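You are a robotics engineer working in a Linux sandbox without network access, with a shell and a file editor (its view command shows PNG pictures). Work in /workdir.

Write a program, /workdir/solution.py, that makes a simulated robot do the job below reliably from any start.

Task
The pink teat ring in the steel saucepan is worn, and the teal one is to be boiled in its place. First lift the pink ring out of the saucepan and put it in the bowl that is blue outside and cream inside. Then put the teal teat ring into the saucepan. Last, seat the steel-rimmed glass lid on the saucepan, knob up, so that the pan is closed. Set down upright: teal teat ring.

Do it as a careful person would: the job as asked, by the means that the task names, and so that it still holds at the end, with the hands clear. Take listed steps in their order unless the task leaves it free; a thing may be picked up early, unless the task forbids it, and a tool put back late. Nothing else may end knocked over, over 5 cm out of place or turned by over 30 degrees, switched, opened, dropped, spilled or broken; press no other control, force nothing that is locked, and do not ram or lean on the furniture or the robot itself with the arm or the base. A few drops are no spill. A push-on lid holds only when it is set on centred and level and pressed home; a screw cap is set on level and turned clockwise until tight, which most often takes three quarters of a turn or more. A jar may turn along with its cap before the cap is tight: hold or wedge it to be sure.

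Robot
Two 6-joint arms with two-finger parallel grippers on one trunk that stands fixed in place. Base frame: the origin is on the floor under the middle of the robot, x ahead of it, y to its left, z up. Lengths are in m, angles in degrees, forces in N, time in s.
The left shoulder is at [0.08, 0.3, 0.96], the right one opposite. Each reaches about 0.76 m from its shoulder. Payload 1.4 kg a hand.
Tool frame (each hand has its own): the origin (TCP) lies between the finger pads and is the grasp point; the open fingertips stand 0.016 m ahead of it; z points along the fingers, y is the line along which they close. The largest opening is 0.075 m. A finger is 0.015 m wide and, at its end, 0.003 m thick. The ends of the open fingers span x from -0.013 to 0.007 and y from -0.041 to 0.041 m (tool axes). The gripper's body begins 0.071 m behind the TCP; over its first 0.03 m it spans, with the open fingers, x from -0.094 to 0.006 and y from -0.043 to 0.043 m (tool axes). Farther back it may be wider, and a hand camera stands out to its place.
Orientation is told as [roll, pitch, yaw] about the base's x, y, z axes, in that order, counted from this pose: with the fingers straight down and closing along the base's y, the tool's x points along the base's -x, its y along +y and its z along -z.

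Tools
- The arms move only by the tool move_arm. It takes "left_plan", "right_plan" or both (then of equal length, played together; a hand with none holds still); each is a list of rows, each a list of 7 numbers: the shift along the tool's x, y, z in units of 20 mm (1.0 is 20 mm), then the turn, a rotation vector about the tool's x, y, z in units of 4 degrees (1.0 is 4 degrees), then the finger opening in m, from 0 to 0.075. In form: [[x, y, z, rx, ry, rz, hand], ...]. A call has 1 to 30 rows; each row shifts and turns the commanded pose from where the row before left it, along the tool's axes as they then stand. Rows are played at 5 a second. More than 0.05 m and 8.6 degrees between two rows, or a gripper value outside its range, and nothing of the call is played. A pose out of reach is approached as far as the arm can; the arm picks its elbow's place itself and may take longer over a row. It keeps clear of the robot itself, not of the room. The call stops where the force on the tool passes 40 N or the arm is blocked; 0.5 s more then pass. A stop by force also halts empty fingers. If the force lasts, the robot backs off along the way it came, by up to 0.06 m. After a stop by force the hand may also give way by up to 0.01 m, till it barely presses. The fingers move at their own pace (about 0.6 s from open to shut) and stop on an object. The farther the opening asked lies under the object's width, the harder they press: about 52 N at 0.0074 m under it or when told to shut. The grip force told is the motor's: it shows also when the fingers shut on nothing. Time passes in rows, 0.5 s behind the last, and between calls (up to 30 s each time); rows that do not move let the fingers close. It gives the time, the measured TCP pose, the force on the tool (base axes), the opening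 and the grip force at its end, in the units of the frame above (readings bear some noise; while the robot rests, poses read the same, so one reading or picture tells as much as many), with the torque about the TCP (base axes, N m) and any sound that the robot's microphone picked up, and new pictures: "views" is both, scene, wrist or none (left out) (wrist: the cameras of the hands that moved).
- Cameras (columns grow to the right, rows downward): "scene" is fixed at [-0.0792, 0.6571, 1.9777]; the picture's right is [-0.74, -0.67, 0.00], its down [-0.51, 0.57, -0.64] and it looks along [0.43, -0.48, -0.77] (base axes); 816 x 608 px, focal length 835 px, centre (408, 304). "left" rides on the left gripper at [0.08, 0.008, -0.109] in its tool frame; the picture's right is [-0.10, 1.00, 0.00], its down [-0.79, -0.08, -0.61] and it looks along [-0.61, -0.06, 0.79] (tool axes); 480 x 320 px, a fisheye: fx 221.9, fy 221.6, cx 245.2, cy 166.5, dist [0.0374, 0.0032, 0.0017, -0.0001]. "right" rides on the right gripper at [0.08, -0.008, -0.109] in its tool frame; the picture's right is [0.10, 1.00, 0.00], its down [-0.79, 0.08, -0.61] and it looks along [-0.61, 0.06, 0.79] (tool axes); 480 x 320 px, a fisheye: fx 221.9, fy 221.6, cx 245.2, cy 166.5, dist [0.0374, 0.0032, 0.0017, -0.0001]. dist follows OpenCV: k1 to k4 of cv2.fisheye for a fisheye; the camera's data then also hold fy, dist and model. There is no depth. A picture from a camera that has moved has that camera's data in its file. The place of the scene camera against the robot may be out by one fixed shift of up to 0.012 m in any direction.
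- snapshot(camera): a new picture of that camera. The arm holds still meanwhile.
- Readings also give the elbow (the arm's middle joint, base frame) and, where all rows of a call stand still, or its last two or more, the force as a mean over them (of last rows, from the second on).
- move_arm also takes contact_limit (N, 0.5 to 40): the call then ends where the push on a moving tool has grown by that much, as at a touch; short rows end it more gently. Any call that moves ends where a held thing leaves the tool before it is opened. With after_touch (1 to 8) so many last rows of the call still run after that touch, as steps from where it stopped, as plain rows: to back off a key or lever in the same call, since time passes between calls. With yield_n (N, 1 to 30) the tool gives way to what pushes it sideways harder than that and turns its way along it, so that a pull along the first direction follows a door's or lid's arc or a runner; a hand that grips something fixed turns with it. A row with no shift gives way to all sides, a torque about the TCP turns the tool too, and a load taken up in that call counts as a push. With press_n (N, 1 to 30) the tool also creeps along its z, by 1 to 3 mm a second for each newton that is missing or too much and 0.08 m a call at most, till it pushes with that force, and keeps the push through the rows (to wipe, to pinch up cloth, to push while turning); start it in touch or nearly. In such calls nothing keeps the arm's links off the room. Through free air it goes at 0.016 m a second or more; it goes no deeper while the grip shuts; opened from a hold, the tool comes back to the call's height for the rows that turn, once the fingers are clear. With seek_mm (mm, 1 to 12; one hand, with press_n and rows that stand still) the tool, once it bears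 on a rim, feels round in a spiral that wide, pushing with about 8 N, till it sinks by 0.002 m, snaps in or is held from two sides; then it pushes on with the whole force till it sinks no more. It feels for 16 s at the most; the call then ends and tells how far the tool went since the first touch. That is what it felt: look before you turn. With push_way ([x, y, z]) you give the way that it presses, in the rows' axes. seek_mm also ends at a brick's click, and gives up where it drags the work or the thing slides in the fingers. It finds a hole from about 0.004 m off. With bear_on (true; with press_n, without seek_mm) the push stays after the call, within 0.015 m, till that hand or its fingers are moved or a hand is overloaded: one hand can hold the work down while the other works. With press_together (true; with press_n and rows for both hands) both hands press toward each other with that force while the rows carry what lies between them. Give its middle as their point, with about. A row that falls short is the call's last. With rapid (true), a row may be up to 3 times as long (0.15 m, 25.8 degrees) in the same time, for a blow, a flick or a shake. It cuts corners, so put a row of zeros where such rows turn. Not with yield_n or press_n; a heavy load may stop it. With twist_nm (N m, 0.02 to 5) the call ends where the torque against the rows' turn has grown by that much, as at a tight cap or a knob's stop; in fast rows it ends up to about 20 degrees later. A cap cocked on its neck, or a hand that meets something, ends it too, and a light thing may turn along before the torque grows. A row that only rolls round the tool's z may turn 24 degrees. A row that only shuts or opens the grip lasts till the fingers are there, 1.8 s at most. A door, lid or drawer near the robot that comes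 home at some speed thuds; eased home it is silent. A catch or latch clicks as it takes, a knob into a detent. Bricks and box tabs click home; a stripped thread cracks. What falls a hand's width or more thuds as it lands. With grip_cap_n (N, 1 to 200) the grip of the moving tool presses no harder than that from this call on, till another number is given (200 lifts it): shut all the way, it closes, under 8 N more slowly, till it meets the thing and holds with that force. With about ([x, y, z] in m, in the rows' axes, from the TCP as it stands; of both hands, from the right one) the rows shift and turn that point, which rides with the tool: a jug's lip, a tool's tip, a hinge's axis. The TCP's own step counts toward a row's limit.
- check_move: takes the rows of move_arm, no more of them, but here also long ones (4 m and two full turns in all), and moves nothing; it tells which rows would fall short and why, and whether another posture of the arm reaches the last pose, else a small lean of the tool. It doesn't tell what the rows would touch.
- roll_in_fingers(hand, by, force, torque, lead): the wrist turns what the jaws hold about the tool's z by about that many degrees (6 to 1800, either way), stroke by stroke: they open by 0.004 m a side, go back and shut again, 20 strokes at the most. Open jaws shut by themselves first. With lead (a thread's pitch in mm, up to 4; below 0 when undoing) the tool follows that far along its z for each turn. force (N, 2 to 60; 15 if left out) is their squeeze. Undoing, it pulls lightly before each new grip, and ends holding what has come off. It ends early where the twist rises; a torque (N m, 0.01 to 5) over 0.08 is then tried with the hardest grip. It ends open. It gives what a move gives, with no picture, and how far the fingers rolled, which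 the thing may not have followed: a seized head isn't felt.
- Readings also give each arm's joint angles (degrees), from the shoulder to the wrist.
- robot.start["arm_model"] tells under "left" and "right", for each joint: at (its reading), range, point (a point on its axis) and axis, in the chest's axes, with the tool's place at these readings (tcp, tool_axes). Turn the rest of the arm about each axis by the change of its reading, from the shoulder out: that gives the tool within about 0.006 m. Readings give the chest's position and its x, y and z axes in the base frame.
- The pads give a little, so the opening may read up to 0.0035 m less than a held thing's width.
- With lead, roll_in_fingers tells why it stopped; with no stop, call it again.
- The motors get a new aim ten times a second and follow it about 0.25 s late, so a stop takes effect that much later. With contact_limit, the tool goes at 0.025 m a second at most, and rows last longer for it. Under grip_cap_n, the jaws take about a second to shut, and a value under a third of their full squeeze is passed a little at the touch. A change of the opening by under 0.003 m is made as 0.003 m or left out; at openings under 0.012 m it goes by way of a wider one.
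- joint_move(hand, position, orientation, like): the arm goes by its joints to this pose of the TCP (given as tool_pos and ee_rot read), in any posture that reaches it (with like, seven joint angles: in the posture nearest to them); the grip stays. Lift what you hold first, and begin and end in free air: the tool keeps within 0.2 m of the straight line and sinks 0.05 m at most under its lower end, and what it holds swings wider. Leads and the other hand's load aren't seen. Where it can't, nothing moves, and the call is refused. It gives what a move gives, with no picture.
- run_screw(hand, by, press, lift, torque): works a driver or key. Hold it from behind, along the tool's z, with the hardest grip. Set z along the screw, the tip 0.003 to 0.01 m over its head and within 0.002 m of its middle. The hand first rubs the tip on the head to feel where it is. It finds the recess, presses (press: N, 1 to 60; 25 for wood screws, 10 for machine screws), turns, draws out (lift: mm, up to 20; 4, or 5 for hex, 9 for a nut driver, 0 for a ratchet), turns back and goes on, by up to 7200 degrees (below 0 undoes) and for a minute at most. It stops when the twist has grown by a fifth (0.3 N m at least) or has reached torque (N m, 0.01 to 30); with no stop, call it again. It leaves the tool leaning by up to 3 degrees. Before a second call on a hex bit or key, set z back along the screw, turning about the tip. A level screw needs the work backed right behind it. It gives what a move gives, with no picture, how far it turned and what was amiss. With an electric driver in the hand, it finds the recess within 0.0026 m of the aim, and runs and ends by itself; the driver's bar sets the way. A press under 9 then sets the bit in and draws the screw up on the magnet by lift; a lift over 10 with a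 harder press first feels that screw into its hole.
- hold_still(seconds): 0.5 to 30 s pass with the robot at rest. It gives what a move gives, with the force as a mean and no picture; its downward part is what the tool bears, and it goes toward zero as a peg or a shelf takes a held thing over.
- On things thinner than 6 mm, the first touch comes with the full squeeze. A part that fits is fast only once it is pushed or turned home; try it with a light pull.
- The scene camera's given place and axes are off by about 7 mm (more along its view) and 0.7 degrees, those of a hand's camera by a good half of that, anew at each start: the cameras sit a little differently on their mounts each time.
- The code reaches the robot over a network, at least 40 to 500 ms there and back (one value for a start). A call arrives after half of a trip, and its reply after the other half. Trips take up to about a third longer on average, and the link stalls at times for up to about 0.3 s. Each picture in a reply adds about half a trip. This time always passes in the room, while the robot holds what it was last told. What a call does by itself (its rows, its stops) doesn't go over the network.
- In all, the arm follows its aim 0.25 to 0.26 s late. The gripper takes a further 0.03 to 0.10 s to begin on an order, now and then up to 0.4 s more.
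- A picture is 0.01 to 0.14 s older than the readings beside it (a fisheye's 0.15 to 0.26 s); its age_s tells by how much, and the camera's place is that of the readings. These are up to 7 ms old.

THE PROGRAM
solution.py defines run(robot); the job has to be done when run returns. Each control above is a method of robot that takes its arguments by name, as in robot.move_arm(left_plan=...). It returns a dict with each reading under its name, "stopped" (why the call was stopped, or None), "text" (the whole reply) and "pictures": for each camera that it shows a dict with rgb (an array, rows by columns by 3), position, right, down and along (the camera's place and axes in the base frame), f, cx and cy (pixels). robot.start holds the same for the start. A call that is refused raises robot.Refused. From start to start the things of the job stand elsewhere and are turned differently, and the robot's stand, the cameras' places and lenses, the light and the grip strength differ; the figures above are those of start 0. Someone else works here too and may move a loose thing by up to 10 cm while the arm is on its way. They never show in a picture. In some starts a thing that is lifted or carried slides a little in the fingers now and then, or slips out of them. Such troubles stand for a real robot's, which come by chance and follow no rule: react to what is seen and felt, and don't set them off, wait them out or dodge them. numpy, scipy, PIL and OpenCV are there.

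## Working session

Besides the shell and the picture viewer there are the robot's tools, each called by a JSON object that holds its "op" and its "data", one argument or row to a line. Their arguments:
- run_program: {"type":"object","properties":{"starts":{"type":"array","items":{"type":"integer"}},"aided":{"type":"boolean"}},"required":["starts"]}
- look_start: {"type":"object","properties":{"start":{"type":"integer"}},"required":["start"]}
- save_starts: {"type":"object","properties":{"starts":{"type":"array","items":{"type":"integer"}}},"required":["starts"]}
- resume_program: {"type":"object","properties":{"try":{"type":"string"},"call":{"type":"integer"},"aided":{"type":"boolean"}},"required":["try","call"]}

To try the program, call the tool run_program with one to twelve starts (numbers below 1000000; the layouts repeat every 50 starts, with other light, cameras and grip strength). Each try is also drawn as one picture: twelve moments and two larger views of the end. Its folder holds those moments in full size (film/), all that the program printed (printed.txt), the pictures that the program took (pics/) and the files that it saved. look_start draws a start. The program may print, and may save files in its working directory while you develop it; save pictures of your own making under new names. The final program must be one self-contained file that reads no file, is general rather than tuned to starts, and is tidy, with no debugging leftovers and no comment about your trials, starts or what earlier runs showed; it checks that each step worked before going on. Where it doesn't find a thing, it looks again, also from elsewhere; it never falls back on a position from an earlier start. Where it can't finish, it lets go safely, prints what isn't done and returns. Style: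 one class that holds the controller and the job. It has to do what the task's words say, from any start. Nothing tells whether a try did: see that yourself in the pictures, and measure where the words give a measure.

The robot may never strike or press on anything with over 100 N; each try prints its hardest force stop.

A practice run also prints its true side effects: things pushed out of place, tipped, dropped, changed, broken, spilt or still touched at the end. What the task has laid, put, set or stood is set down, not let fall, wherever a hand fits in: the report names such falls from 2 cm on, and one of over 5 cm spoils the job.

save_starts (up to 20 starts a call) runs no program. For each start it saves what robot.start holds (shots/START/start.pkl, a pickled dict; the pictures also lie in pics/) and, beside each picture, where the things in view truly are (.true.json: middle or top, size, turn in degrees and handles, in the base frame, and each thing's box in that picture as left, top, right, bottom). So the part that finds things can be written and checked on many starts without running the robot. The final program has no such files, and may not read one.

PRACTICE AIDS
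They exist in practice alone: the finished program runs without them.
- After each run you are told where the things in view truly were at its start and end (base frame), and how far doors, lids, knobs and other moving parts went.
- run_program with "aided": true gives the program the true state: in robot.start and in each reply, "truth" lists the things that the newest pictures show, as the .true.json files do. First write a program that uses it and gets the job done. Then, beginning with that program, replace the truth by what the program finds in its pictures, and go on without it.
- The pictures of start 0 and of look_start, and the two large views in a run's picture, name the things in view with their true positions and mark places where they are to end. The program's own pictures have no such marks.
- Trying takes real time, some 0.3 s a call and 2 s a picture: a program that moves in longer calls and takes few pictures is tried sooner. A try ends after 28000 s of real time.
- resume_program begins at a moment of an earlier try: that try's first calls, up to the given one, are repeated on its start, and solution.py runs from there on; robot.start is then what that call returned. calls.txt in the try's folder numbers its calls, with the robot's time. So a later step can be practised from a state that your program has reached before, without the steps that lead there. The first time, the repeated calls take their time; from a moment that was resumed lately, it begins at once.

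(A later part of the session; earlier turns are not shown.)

{"op": "run_program", "data": {
  "starts": [801,812,823,834,845,857,868,879,890,902,914,926]
}}

```text
start 801: the program ran to its end; ended at 186 s after 136 calls; force stops 0; side effects: none; picture: runs/034_start801/film.png
truly, at the start (base frame, m): teat ring middle [0.5, -0.02, 0.881], turned -90.0 degrees; cereal bowl middle [0.448, -0.312, 0.884], turned 78.0 degrees; teat ring middle [0.676, 0.262, 0.876], turned -87.0 degrees; saucepan middle [0.583, -0.02, 0.899], turned 0.0 degrees; saucepan lid middle [0.483, 0.284, 0.879], turned -41.0 degrees; top drawer middle [0.549, 0.147, 0.706], slid to 0.0 (shut 0.0, open 0.38); teat cover middle [0.637, 0.533, 0.875], turned -90.0 degrees; kitchen scale tare button middle [0.632, -0.429, 0.869], slid to -0.0 (shut 0.0, open 0.002); kitchen scale middle [0.715, -0.37, 0.859], turned -87.0 degrees; spare teat cover middle [0.8, 0.2, 0.875], turned -90.0 degrees; pan cupboard left door middle [0.369, -0.336, 0.454], turned to 0.0 degrees (shut 0.0, open 100.0)
truly, at the end (base frame, m): teat ring middle [0.45, -0.311, 0.884], turned -123.0 degrees; cereal bowl middle [0.448, -0.312, 0.884], turned 78.0 degrees; teat ring middle [0.498, -0.019, 0.881], turned -119.0 degrees; saucepan middle [0.583, -0.02, 0.899], turned 0.0 degrees; saucepan lid middle [0.5, -0.021, 0.966], turned -65.0 degrees; kitchen scale tare button middle [0.632, -0.429, 0.869], slid to -0.0 (shut 0.0, open 0.002)
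truly, parts that move: top drawer slides from 0 (shut) to 380 (open) mm: 0 at the start, 0 to 0 on the way, 0 at the end; kitchen scale tare button slides from 0 (shut) to 2 (open) mm: -0 at the start, -0 to -0 on the way, -0 at the end; pan cupboard left door turns from 0 (shut) to 100 (open) degrees: 0 at the start, 0 to 0 on the way, 0 at the end; microwave door turns from 0 (shut) to 100 (open) degrees: 0 at the start, 0 to 0 on the way, 0 at the end; kettle switch turns from 0 (shut) to 14 (open) degrees: 0 at the start, 0 to 0 on the way, 0 at the end; kettle lid turns from 0 (shut) to 85 (open) degrees: -0 at the start, -0 to -0 on the way, -0 at the end; middle drawer slides from 0 (shut) to 380 (open) mm: 0 at the start, 0 to 0 on the way, 0 at the end

start 812: the program ran to its end; ended at 212 s after 132 calls; force stops 0; side effects: none; picture: runs/034_start812/film.png
truly, at the start (base frame, m): teat ring middle [0.5, -0.02, 0.881], turned -90.0 degrees; cereal bowl middle [0.422, -0.225, 0.884], turned 157.0 degrees; teat ring middle [0.695, 0.136, 0.876], turned -75.0 degrees; saucepan middle [0.583, -0.02, 0.899], turned 0.0 degrees; saucepan lid middle [0.423, 0.221, 0.879], turned -107.0 degrees; kitchen scale tare button middle [0.632, -0.429, 0.869], slid to -0.0 (shut 0.0, open 0.002); kitchen scale middle [0.715, -0.37, 0.859], turned -87.0 degrees; top drawer middle [0.549, 0.147, 0.706], slid to 0.0 (shut 0.0, open 0.38); teat cover middle [0.637, 0.533, 0.875], turned -90.0 degrees; microwave door middle [0.668, -0.684, 0.991], turned to 0.0 degrees (shut 0.0, open 100.0); pan cupboard left door middle [0.369, -0.336, 0.454], turned to 0.0 degrees (shut 0.0, open 100.0)
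truly, at the end (base frame, m): teat ring middle [0.422, -0.225, 0.884], turned -112.0 degrees; cereal bowl middle [0.422, -0.225, 0.884], turned 157.0 degrees; teat ring middle [0.5, -0.02, 0.881], turned -96.0 degrees; saucepan middle [0.583, -0.02, 0.899], turned 0.0 degrees; saucepan lid middle [0.499, -0.021, 0.965], turned -133.0 degrees; kitchen scale tare button middle [0.632, -0.429, 0.869], slid to -0.0 (shut 0.0, open 0.002)
truly, parts that move: kitchen scale tare button slides from 0 (shut) to 2 (open) mm: -0 at the start, -0 to -0 on the way, -0 at the end; top drawer slides from 0 (shut) to 380 (open) mm: 0 at the start, 0 to 0 on the way, 0 at the end; microwave door turns from 0 (shut) to 100 (open) degrees: 0 at the start, 0 to 0 on the way, 0 at the end; pan cupboard left door turns from 0 (shut) to 100 (open) degrees: 0 at the start, 0 to 0 on the way, 0 at the end; kettle switch turns from 0 (shut) to 14 (open) degrees: 0 at the start, 0 to 0 on the way, 0 at the end; middle drawer slides from 0 (shut) to 380 (open) mm: 0 at the start, 0 to 0 on the way, 0 at the end
The glass lid is not in the fingers any more.

start 823: the program ran to its end; ended at 158 s after 111 calls; force stops 0; side effects: none; picture: runs/034_start823/film.png
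truly, at the start (base frame, m): teat ring middle [0.5, 0.03, 0.881], turned -90.0 degrees; cereal bowl middle [0.458, -0.209, 0.884], turned -170.0 degrees; teat ring middle [0.71, 0.21, 0.876], turned 90.0 degrees; saucepan middle [0.583, 0.03, 0.899], turned 0.0 degrees; saucepan lid middle [0.42, 0.27, 0.879], turned 23.0 degrees; top drawer middle [0.549, 0.197, 0.706], slid to 0.0 (shut 0.0, open 0.38); kitchen scale tare button middle [0.632, -0.379, 0.869], slid to -0.0 (shut 0.0, open 0.002); kitchen scale middle [0.715, -0.32, 0.859], turned -87.0 degrees; teat cover middle [0.637, 0.583, 0.875], turned -90.0 degrees; pan cupboard left door middle [0.369, -0.286, 0.454], turned to 0.0 degrees (shut 0.0, open 100.0)
truly, at the end (base frame, m): teat ring middle [0.46, -0.21, 0.884], turned -116.0 degrees; cereal bowl middle [0.458, -0.209, 0.884], turned -170.0 degrees; teat ring middle [0.498, 0.033, 0.881], turned 67.0 degrees; saucepan middle [0.583, 0.03, 0.899], turned 0.0 degrees; saucepan lid middle [0.5, 0.031, 0.965], turned -4.0 degrees; kitchen scale tare button middle [0.632, -0.379, 0.869], slid to -0.0 (shut 0.0, open 0.002)
truly, parts that move: top drawer slides from 0 (shut) to 380 (open) mm: 0 at the start, 0 to 0 on the way, 0 at the end; kitchen scale tare button slides from 0 (shut) to 2 (open) mm: -0 at the start, -0 to -0 on the way, -0 at the end; pan cupboard left door turns from 0 (shut) to 100 (open) degrees: 0 at the start, 0 to 0 on the way, 0 at the end; kettle switch turns from 0 (shut) to 14 (open) degrees: 0 at the start, 0 to 0 on the way, 0 at the end; middle drawer slides from 0 (shut) to 380 (open) mm: 0 at the start, 0 to 0 on the way, 0 at the end

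start 834: the program ran to its end; ended at 204 s after 124 calls; force stops 0; side effects: none; picture: runs/034_start834/film.png
truly, at the start (base frame, m): teat ring middle [0.55, 0.03, 0.881], turned -90.0 degrees; cereal bowl middle [0.437, -0.182, 0.884], turned -167.0 degrees; teat ring middle [0.757, 0.166, 0.876], turned 146.0 degrees; saucepan middle [0.633, 0.03, 0.899], turned 0.0 degrees; saucepan lid middle [0.547, 0.318, 0.879], turned 1.0 degrees; top drawer middle [0.599, 0.197, 0.706], slid to 0.0 (shut 0.0, open 0.38); kitchen scale tare button middle [0.682, -0.379, 0.869], slid to -0.0 (shut 0.0, open 0.002); teat cover middle [0.687, 0.583, 0.875], turned -90.0 degrees; pan cupboard left door middle [0.419, -0.286, 0.454], turned to 0.0 degrees (shut 0.0, open 100.0)
truly, at the end (base frame, m): teat ring middle [0.437, -0.18, 0.884], turned -108.0 degrees; cereal bowl middle [0.437, -0.182, 0.884], turned -167.0 degrees; teat ring middle [0.547, 0.029, 0.881], turned 128.0 degrees; saucepan middle [0.633, 0.03, 0.899], turned 0.0 degrees; saucepan lid middle [0.551, 0.03, 0.965], turned -37.0 degrees
truly, parts that move: top drawer slides from 0 (shut) to 380 (open) mm: 0 at the start, 0 to 0 on the way, 0 at the end; kitchen scale tare button slides from 0 (shut) to 2 (open) mm: -0 at the start, -0 to -0 on the way, -0 at the end; pan cupboard left door turns from 0 (shut) to 100 (open) degrees: 0 at the start, 0 to 0 on the way, 0 at the end; kettle switch turns from 0 (shut) to 14 (open) degrees: 0 at the start, 0 to 0 on the way, 0 at the end; kettle lid turns from 0 (shut) to 85 (open) degrees: -0 at the start, -0 to -0 on the way, -0 at the end

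start 845: the program ran to its end; ended at 162 s after 113 calls; force stops 0; side effects: none; picture: runs/034_start845/film.png
truly, at the start (base frame, m): teat ring middle [0.5, 0.03, 0.881], turned -90.0 degrees; cereal bowl middle [0.461, -0.294, 0.884], turned -31.0 degrees; teat ring middle [0.621, 0.233, 0.876], turned 158.0 degrees; saucepan middle [0.583, 0.03, 0.899], turned 0.0 degrees; saucepan lid middle [0.444, 0.37, 0.879], turned -13.0 degrees; top drawer middle [0.549, 0.197, 0.706], slid to 0.0 (shut 0.0, open 0.38); kitchen scale tare button middle [0.632, -0.379, 0.869], slid to -0.0 (shut 0.0, open 0.002); kitchen scale middle [0.715, -0.32, 0.859], turned -87.0 degrees; teat cover middle [0.637, 0.583, 0.875], turned -90.0 degrees; pan cupboard left door middle [0.369, -0.286, 0.454], turned to 0.0 degrees (shut 0.0, open 100.0)
truly, at the end (base frame, m): teat ring middle [0.459, -0.294, 0.884], turned -126.0 degrees; cereal bowl middle [0.461, -0.294, 0.884], turned -31.0 degrees; teat ring middle [0.5, 0.033, 0.881], turned 134.0 degrees; saucepan middle [0.583, 0.03, 0.899], turned 0.0 degrees; saucepan lid middle [0.501, 0.029, 0.966], turned -56.0 degrees; kitchen scale tare button middle [0.632, -0.379, 0.869], slid to -0.0 (shut 0.0, open 0.002)
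truly, parts that move: top drawer slides from 0 (shut) to 380 (open) mm: 0 at the start, 0 to 0 on the way, 0 at the end; kitchen scale tare button slides from 0 (shut) to 2 (open) mm: -0 at the start, -0 to -0 on the way, -0 at the end; pan cupboard left door turns from 0 (shut) to 100 (open) degrees: 0 at the start, 0 to 0 on the way, 0 at the end; microwave door turns from 0 (shut) to 100 (open) degrees: 0 at the start, 0 to 0 on the way, 0 at the end; kettle switch turns from 0 (shut) to 14 (open) degrees: 0 at the start, 0 to 0 on the way, 0 at the end; middle drawer slides from 0 (shut) to 380 (open) mm: 0 at the start, 0 to 0 on the way, 0 at the end; kettle lid turns from 0 (shut) to 85 (open) degrees: -0 at the start, -0 to -0 on the way, -0 at the end

start 857: the program ran to its end; ended at 169 s after 119 calls; force stops 0; side effects: none; picture: runs/034_start857/film.png
truly, at the start (base frame, m): teat ring middle [0.55, -0.02, 0.881], turned -90.0 degrees; cereal bowl middle [0.477, -0.294, 0.884], turned -128.0 degrees; teat ring middle [0.727, 0.206, 0.876], turned 3.0 degrees; saucepan middle [0.633, -0.02, 0.899], turned 0.0 degrees; saucepan lid middle [0.48, 0.235, 0.879], turned -111.0 degrees; top drawer middle [0.599, 0.147, 0.706], slid to 0.0 (shut 0.0, open 0.38); teat cover middle [0.687, 0.533, 0.875], turned -90.0 degrees; pan cupboard left door middle [0.419, -0.336, 0.454], turned to 0.0 degrees (shut 0.0, open 100.0)
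truly, at the end (base frame, m): teat ring middle [0.478, -0.296, 0.884], turned -119.0 degrees; cereal bowl middle [0.477, -0.294, 0.884], turned -128.0 degrees; teat ring middle [0.548, -0.015, 0.881], turned -23.0 degrees; saucepan middle [0.633, -0.02, 0.899], turned 0.0 degrees; saucepan lid middle [0.55, -0.021, 0.965], turned -136.0 degrees
truly, parts that move: top drawer slides from 0 (shut) to 380 (open) mm: 0 at the start, 0 to 0 on the way, 0 at the end; pan cupboard left door turns from 0 (shut) to 100 (open) degrees: 0 at the start, 0 to 0 on the way, 0 at the end; kitchen scale tare button slides from 0 (shut) to 2 (open) mm: -0 at the start, -0 to -0 on the way, -0 at the end; kettle switch turns from 0 (shut) to 14 (open) degrees: 0 at the start, 0 to 0 on the way, 0 at the end; kettle lid turns from 0 (shut) to 85 (open) degrees: -0 at the start, -0 to -0 on the way, -0 at the end; middle drawer slides from 0 (shut) to 380 (open) mm: 0 at the start, 0 to 0 on the way, 0 at the end

start 868: the program ran to its end; ended at 173 s after 126 calls; force stops 0; side effects: none; picture: runs/034_start868/film.png
truly, at the start (base frame, m): teat ring middle [0.55, 0.08, 0.881], turned -90.0 degrees; cereal bowl middle [0.499, -0.203, 0.884], turned 50.0 degrees; teat ring middle [0.595, 0.273, 0.876], turned 167.0 degrees; saucepan middle [0.633, 0.08, 0.899], turned 0.0 degrees; saucepan lid middle [0.555, 0.436, 0.879], turned 156.0 degrees; top drawer middle [0.599, 0.247, 0.706], slid to 0.0 (shut 0.0, open 0.38); kitchen scale tare button middle [0.682, -0.329, 0.869], slid to -0.0 (shut 0.0, open 0.002); teat cover middle [0.687, 0.633, 0.875], turned -90.0 degrees; pan cupboard left door middle [0.419, -0.236, 0.454], turned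 to 0.0 degrees (shut 0.0, open 100.0)
truly, at the end (base frame, m): teat ring middle [0.498, -0.202, 0.884], turned -116.0 degrees; cereal bowl middle [0.499, -0.203, 0.884], turned 50.0 degrees; teat ring middle [0.55, 0.081, 0.881], turned 141.0 degrees; saucepan middle [0.633, 0.08, 0.899], turned 0.0 degrees; saucepan lid middle [0.55, 0.079, 0.965], turned 115.0 degrees
truly, parts that move: top drawer slides from 0 (shut) to 380 (open) mm: 0 at the start, 0 to 0 on the way, 0 at the end; kitchen scale tare button slides from 0 (shut) to 2 (open) mm: -0 at the start, -0 to -0 on the way, -0 at the end; pan cupboard left door turns from 0 (shut) to 100 (open) degrees: 0 at the start, 0 to 0 on the way, 0 at the end; microwave door turns from 0 (shut) to 100 (open) degrees: 0 at the start, 0 to 0 on the way, 0 at the end; middle drawer slides from 0 (shut) to 380 (open) mm: 0 at the start, 0 to 0 on the way, 0 at the end; kettle switch turns from 0 (shut) to 14 (open) degrees: 0 at the start, 0 to 0 on the way, 0 at the end; kettle lid turns from 0 (shut) to 85 (open) degrees: -0 at the start, -0 to -0 on the way, -0 at the end

start 879: the program ran to its end; ended at 159 s after 112 calls; force stops 0; side effects: none; picture: runs/034_start879/film.png
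truly, at the start (base frame, m): teat ring middle [0.5, 0.03, 0.881], turned -90.0 degrees; cereal bowl middle [0.489, -0.301, 0.884], turned -101.0 degrees; teat ring middle [0.715, 0.263, 0.876], turned -36.0 degrees; saucepan middle [0.583, 0.03, 0.899], turned 0.0 degrees; saucepan lid middle [0.411, 0.288, 0.879], turned -22.0 degrees; top drawer middle [0.549, 0.197, 0.706], slid to 0.0 (shut 0.0, open 0.38); kitchen scale tare button middle [0.632, -0.379, 0.869], slid to -0.0 (shut 0.0, open 0.002); kitchen scale middle [0.715, -0.32, 0.859], turned -87.0 degrees; teat cover middle [0.637, 0.583, 0.875], turned -90.0 degrees; pan cupboard left door middle [0.369, -0.286, 0.454], turned to 0.0 degrees (shut 0.0, open 100.0)
truly, at the end (base frame, m): teat ring middle [0.492, -0.303, 0.884], turned -128.0 degrees; cereal bowl middle [0.489, -0.301, 0.884], turned -101.0 degrees; teat ring middle [0.499, 0.035, 0.881], turned -66.0 degrees; saucepan middle [0.583, 0.03, 0.899], turned 0.0 degrees; saucepan lid middle [0.501, 0.029, 0.966], turned -53.0 degrees; kitchen scale tare button middle [0.632, -0.379, 0.869], slid to -0.0 (shut 0.0, open 0.002)
truly, parts that move: top drawer slides from 0 (shut) to 380 (open) mm: 0 at the start, 0 to 0 on the way, 0 at the end; kitchen scale tare button slides from 0 (shut) to 2 (open) mm: -0 at the start, -0 to -0 on the way, -0 at the end; pan cupboard left door turns from 0 (shut) to 100 (open) degrees: 0 at the start, 0 to 0 on the way, 0 at the end; microwave door turns from 0 (shut) to 100 (open) degrees: 0 at the start, 0 to 0 on the way, 0 at the end; kettle switch turns from 0 (shut) to 14 (open) degrees: 0 at the start, 0 to 0 on the way, 0 at the end; kettle lid turns from 0 (shut) to 85 (open) degrees: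 -0 at the start, -0 to -0 on the way, -0 at the end

start 890: the program ran to its end; ended at 187 s after 129 calls; force stops 0; side effects: none; picture: runs/034_start890/film.png
truly, at the start (base frame, m): teat ring middle [0.6, 0.03, 0.881], turned -90.0 degrees; cereal bowl middle [0.569, -0.283, 0.884], turned 120.0 degrees; teat ring middle [0.715, 0.294, 0.876], turned 40.0 degrees; saucepan middle [0.683, 0.03, 0.899], turned 0.0 degrees; saucepan lid middle [0.501, 0.348, 0.879], turned 171.0 degrees; top drawer middle [0.649, 0.197, 0.706], slid to 0.0 (shut 0.0, open 0.38); kitchen scale tare button middle [0.732, -0.379, 0.869], slid to -0.0 (shut 0.0, open 0.002); kitchen scale middle [0.815, -0.32, 0.859], turned -87.0 degrees; pan cupboard left door middle [0.469, -0.286, 0.454], turned to 0.0 degrees (shut 0.0, open 100.0); teat cover middle [0.737, 0.583, 0.875], turned -90.0 degrees
truly, at the end (base frame, m): teat ring middle [0.571, -0.284, 0.884], turned -120.0 degrees; cereal bowl middle [0.569, -0.283, 0.884], turned 120.0 degrees; teat ring middle [0.598, 0.028, 0.881], turned 15.0 degrees; saucepan middle [0.683, 0.03, 0.899], turned 0.0 degrees; saucepan lid middle [0.601, 0.03, 0.965], turned 141.0 degrees
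truly, parts that move: top drawer slides from 0 (shut) to 380 (open) mm: 0 at the start, 0 to 0 on the way, 0 at the end; kitchen scale tare button slides from 0 (shut) to 2 (open) mm: -0 at the start, -0 to -0 on the way, -0 at the end; pan cupboard left door turns from 0 (shut) to 100 (open) degrees: 0 at the start, 0 to 0 on the way, 0 at the end; microwave door turns from 0 (shut) to 100 (open) degrees: 0 at the start, 0 to 0 on the way, 0 at the end; kettle switch turns from 0 (shut) to 14 (open) degrees: 0 at the start, 0 to 0 on the way, 0 at the end; kettle lid turns from 0 (shut) to 85 (open) degrees: -0 at the start, -0 to -0 on the way, -0 at the end; middle drawer slides from 0 (shut) to 380 (open) mm: 0 at the start, 0 to 0 on the way, 0 at the end

start 902: the program ran to its end; ended at 179 s after 110 calls; force stops 0; side effects: none; picture: runs/034_start902/film.png
truly, at the start (base frame, m): teat ring middle [0.5, 0.08, 0.881], turned -90.0 degrees; cereal bowl middle [0.471, -0.2, 0.884], turned -7.0 degrees; teat ring middle [0.698, 0.275, 0.876], turned -25.0 degrees; saucepan middle [0.583, 0.08, 0.899], turned 0.0 degrees; saucepan lid middle [0.527, 0.292, 0.879], turned -76.0 degrees; top drawer middle [0.549, 0.247, 0.706], slid to 0.0 (shut 0.0, open 0.38); kitchen scale tare button middle [0.632, -0.329, 0.869], slid to -0.0 (shut 0.0, open 0.002); spare teat cover middle [0.8, 0.3, 0.875], turned -90.0 degrees; kitchen scale middle [0.715, -0.27, 0.859], turned -87.0 degrees; teat cover middle [0.637, 0.633, 0.875], turned -90.0 degrees; middle drawer middle [0.539, 0.247, 0.478], slid to 0.0 (shut 0.0, open 0.38); pan cupboard left door middle [0.369, -0.236, 0.454], turned to 0.0 degrees (shut 0.0, open 100.0)
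truly, at the end (base frame, m): teat ring middle [0.474, -0.202, 0.884], turned -118.0 degrees; cereal bowl middle [0.471, -0.2, 0.884], turned -7.0 degrees; teat ring middle [0.496, 0.077, 0.881], turned -31.0 degrees; saucepan middle [0.583, 0.08, 0.899], turned 0.0 degrees; saucepan lid middle [0.501, 0.08, 0.965], turned -100.0 degrees; kitchen scale tare button middle [0.632, -0.329, 0.869], slid to -0.0 (shut 0.0, open 0.002)
truly, parts that move: top drawer slides from 0 (shut) to 380 (open) mm: 0 at the start, 0 to 0 on the way, 0 at the end; kitchen scale tare button slides from 0 (shut) to 2 (open) mm: -0 at the start, -0 to -0 on the way, -0 at the end; middle drawer slides from 0 (shut) to 380 (open) mm: 0 at the start, 0 to 0 on the way, 0 at the end; pan cupboard left door turns from 0 (shut) to 100 (open) degrees: 0 at the start, 0 to 0 on the way, 0 at the end; microwave door turns from 0 (shut) to 100 (open) degrees: 0 at the start, 0 to 0 on the way, 0 at the end; kettle switch turns from 0 (shut) to 14 (open) degrees: 0 at the start, 0 to 0 on the way, 0 at the end

start 914: the program ran to its end; ended at 169 s after 116 calls; force stops 0; side effects: none; picture: runs/034_start914/film.png
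truly, at the start (base frame, m): teat ring middle [0.5, 0.03, 0.881], turned -90.0 degrees; cereal bowl middle [0.404, -0.194, 0.884], turned -144.0 degrees; teat ring middle [0.607, 0.184, 0.876], turned 157.0 degrees; saucepan middle [0.583, 0.03, 0.899], turned 0.0 degrees; saucepan lid middle [0.453, 0.355, 0.879], turned -10.0 degrees; kitchen scale tare button middle [0.632, -0.379, 0.869], slid to -0.0 (shut 0.0, open 0.002); kitchen scale middle [0.715, -0.32, 0.859], turned -87.0 degrees; top drawer middle [0.549, 0.197, 0.706], slid to 0.0 (shut 0.0, open 0.38); measuring jug middle [0.83, -0.197, 0.922], turned -90.0 degrees; microwave door middle [0.668, -0.634, 0.991], turned to 0.0 degrees (shut 0.0, open 100.0); teat cover middle [0.637, 0.583, 0.875], turned -90.0 degrees; pan cupboard left door middle [0.369, -0.286, 0.454], turned to 0.0 degrees (shut 0.0, open 100.0)
truly, at the end (base frame, m): teat ring middle [0.405, -0.193, 0.884], turned -110.0 degrees; cereal bowl middle [0.404, -0.194, 0.884], turned -144.0 degrees; teat ring middle [0.502, 0.032, 0.881], turned 139.0 degrees; saucepan middle [0.583, 0.03, 0.899], turned 0.0 degrees; saucepan lid middle [0.5, 0.031, 0.965], turned -51.0 degrees; kitchen scale tare button middle [0.632, -0.379, 0.869], slid to -0.0 (shut 0.0, open 0.002)
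truly, parts that move: kitchen scale tare button slides from 0 (shut) to 2 (open) mm: -0 at the start, -0 to -0 on the way, -0 at the end; top drawer slides from 0 (shut) to 380 (open) mm: 0 at the start, 0 to 0 on the way, 0 at the end; microwave door turns from 0 (shut) to 100 (open) degrees: 0 at the start, 0 to 0 on the way, 0 at the end; pan cupboard left door turns from 0 (shut) to 100 (open) degrees: 0 at the start, 0 to 0 on the way, 0 at the end; middle drawer slides from 0 (shut) to 380 (open) mm: 0 at the start, 0 to 0 on the way, 0 at the end; kettle lid turns from 0 (shut) to 85 (open) degrees: -0 at the start, -0 to -0 on the way, -0 at the end

start 926: the program ran to its end; ended at 181 s after 110 calls; force stops 0; side effects: none; picture: runs/034_start926/film.png
truly, at the start (base frame, m): teat ring middle [0.5, -0.02, 0.881], turned -90.0 degrees; cereal bowl middle [0.502, -0.33, 0.884], turned -1.0 degrees; teat ring middle [0.661, 0.206, 0.876], turned -2.0 degrees; saucepan middle [0.583, -0.02, 0.899], turned 0.0 degrees; saucepan lid middle [0.412, 0.238, 0.879], turned -156.0 degrees; top drawer middle [0.549, 0.147, 0.706], slid to 0.0 (shut 0.0, open 0.38); kitchen scale tare button middle [0.632, -0.429, 0.869], slid to -0.0 (shut 0.0, open 0.002); teat cover middle [0.637, 0.533, 0.875], turned -90.0 degrees; kitchen scale middle [0.715, -0.37, 0.859], turned -87.0 degrees; pan cupboard left door middle [0.369, -0.336, 0.454], turned to 0.0 degrees (shut 0.0, open 100.0)
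truly, at the end (base frame, m): teat ring middle [0.504, -0.33, 0.884], turned -127.0 degrees; cereal bowl middle [0.502, -0.33, 0.884], turned -1.0 degrees; teat ring middle [0.496, -0.02, 0.881], turned -29.0 degrees; saucepan middle [0.583, -0.02, 0.899], turned 0.0 degrees; saucepan lid middle [0.5, -0.021, 0.965], turned 178.0 degrees; kitchen scale tare button middle [0.632, -0.429, 0.869], slid to -0.0 (shut 0.0, open 0.002)
truly, parts that move: top drawer slides from 0 (shut) to 380 (open) mm: 0 at the start, 0 to 0 on the way, 0 at the end; kitchen scale tare button slides from 0 (shut) to 2 (open) mm: -0 at the start, -0 to -0 on the way, -0 at the end; pan cupboard left door turns from 0 (shut) to 100 (open) degrees: 0 at the start, 0 to 0 on the way, 0 at the end; microwave door turns from 0 (shut) to 100 (open) degrees: 0 at the start, 0 to 0 on the way, 0 at the end; kitchen timer dial turns from 0 (shut) to 355 (open) degrees: 0 at the start, 0 to 0 on the way, 0 at the end; kettle switch turns from 0 (shut) to 14 (open) degrees: 0 at the start, 0 to 0 on the way, 0 at the end; kettle lid turns from 0 (shut) to 85 (open) degrees: -0 at the start, -0 to -0 on the way, -0 at the end
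```

View /workdir/runs/034_start812/film.png

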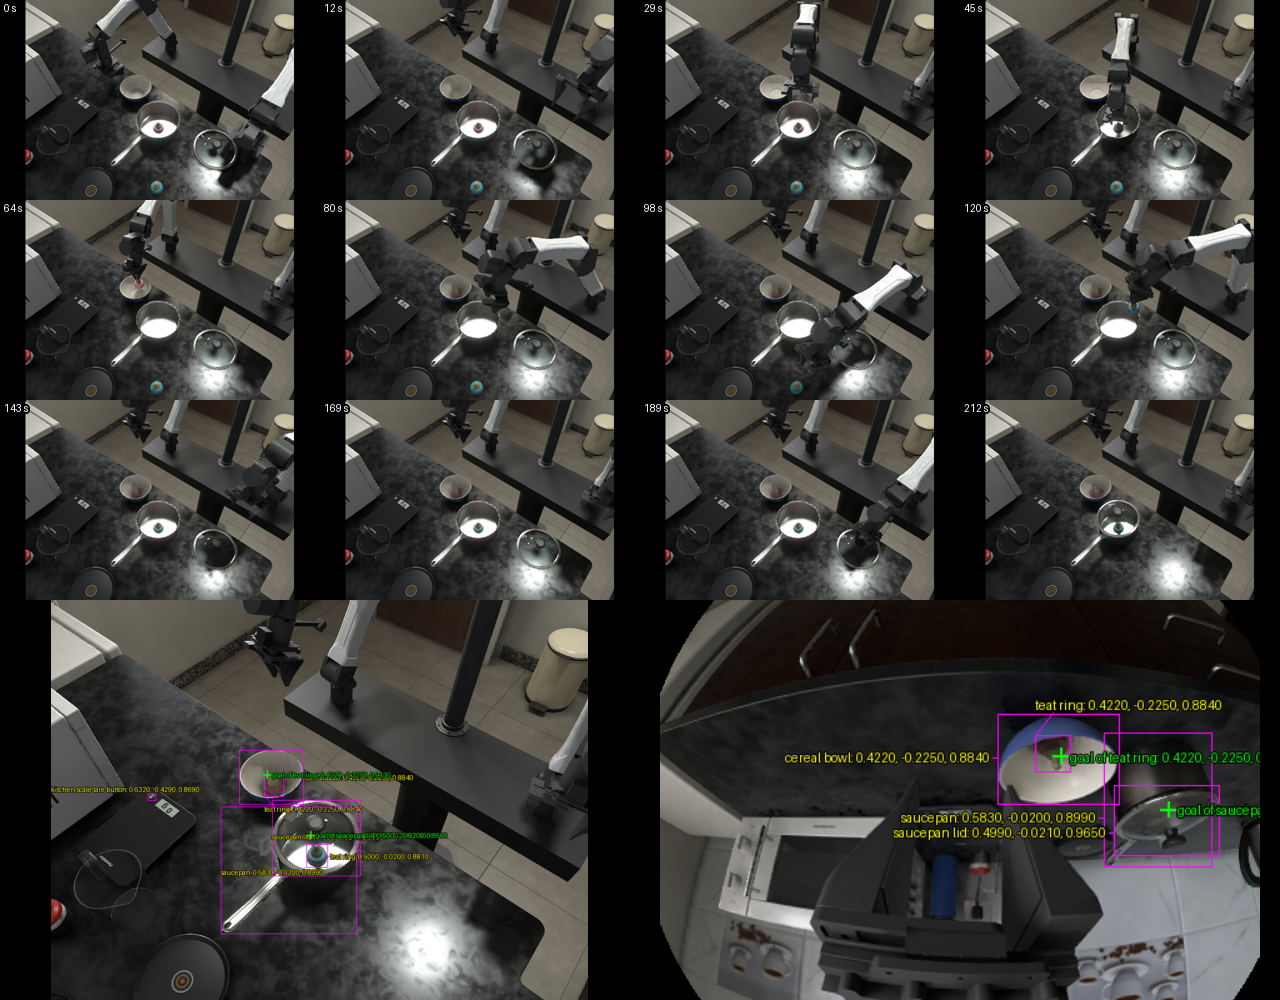

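```bash
cd /workdir && for d in runs/034_start*; do echo "$d: $(cat $d/printed.txt 2>/dev/null | tr '\n' '|')"; done; ls runs/034_start812; cat runs/034_start812/calls.txt | cut -c1-200 | sed -n 85,135p
```

```text
runs/034_start801: 
runs/034_start812: The glass lid is not in the fingers any more.|
runs/034_start823: 
runs/034_start834: 
runs/034_start845: 
runs/034_start857: 
runs/034_start868: 
runs/034_start879: 
runs/034_start890: 
runs/034_start902: 
runs/034_start914: 
runs/034_start926: 
calls.txt
film
film.png
pics
printed.txt
solution.py
85 136.2 s move_arm
86 140.2 s move_arm
87 142.8 s move_arm
88 143.7 s move_arm
89 145.5 s move_arm
90 147.2 s move_arm
91 148.2 s move_arm
92 149.7 s move_arm
93 150.6 s move_arm
94 151.9 s move_arm
95 152.8 s move_arm
96 154.6 s move_arm
97 155.5 s move_arm
98 158.2 s move_arm
99 159.2 s move_arm
100 162.6 s move_arm
101 163.9 s move_arm
102 164.8 s move_arm
103 166.7 s move_arm
104 168.9 s move_arm
105 169.1 s snapshot
106 171.3 s move_arm
107 172.3 s move_arm
108 173.5 s move_arm
109 175.6 s move_arm
110 177.4 s move_arm
111 178.3 s move_arm
112 179.8 s move_arm
113 180.8 s move_arm
114 182.4 s move_arm
115 183.4 s move_arm
116 185.0 s move_arm
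117 186.0 s move_arm
118 188.7 s move_arm
119 189.6 s move_arm
120 192.3 s move_arm
121 193.3 s move_arm
122 197.2 s move_arm
123 198.2 s move_arm
124 199.9 s move_arm
125 200.9 s move_arm
126 202.1 s move_arm
127 203.7 s move_arm
128 205.0 s move_arm
129 206.4 s move_arm
130 207.3 s move_arm
131 208.4 s move_arm
132 211.9 s move_arm
```

```bash
cd /workdir && ls runs/034_start812/pics | grep png | tail -25
```

```text
087_left.png
090_left.png
092_left.png
095_left.png
097_left.png
099_left.png
107_left.png
111_left.png
114_left.png
116_left.png
119_left.png
121_left.png
123_left.png
127_left.png
131_scene.png
133_left.png
134_left.png
137_left.png
140_left.png
142_left.png
144_left.png
147_left.png
149_left.png
151_left.png
159_left.png
```

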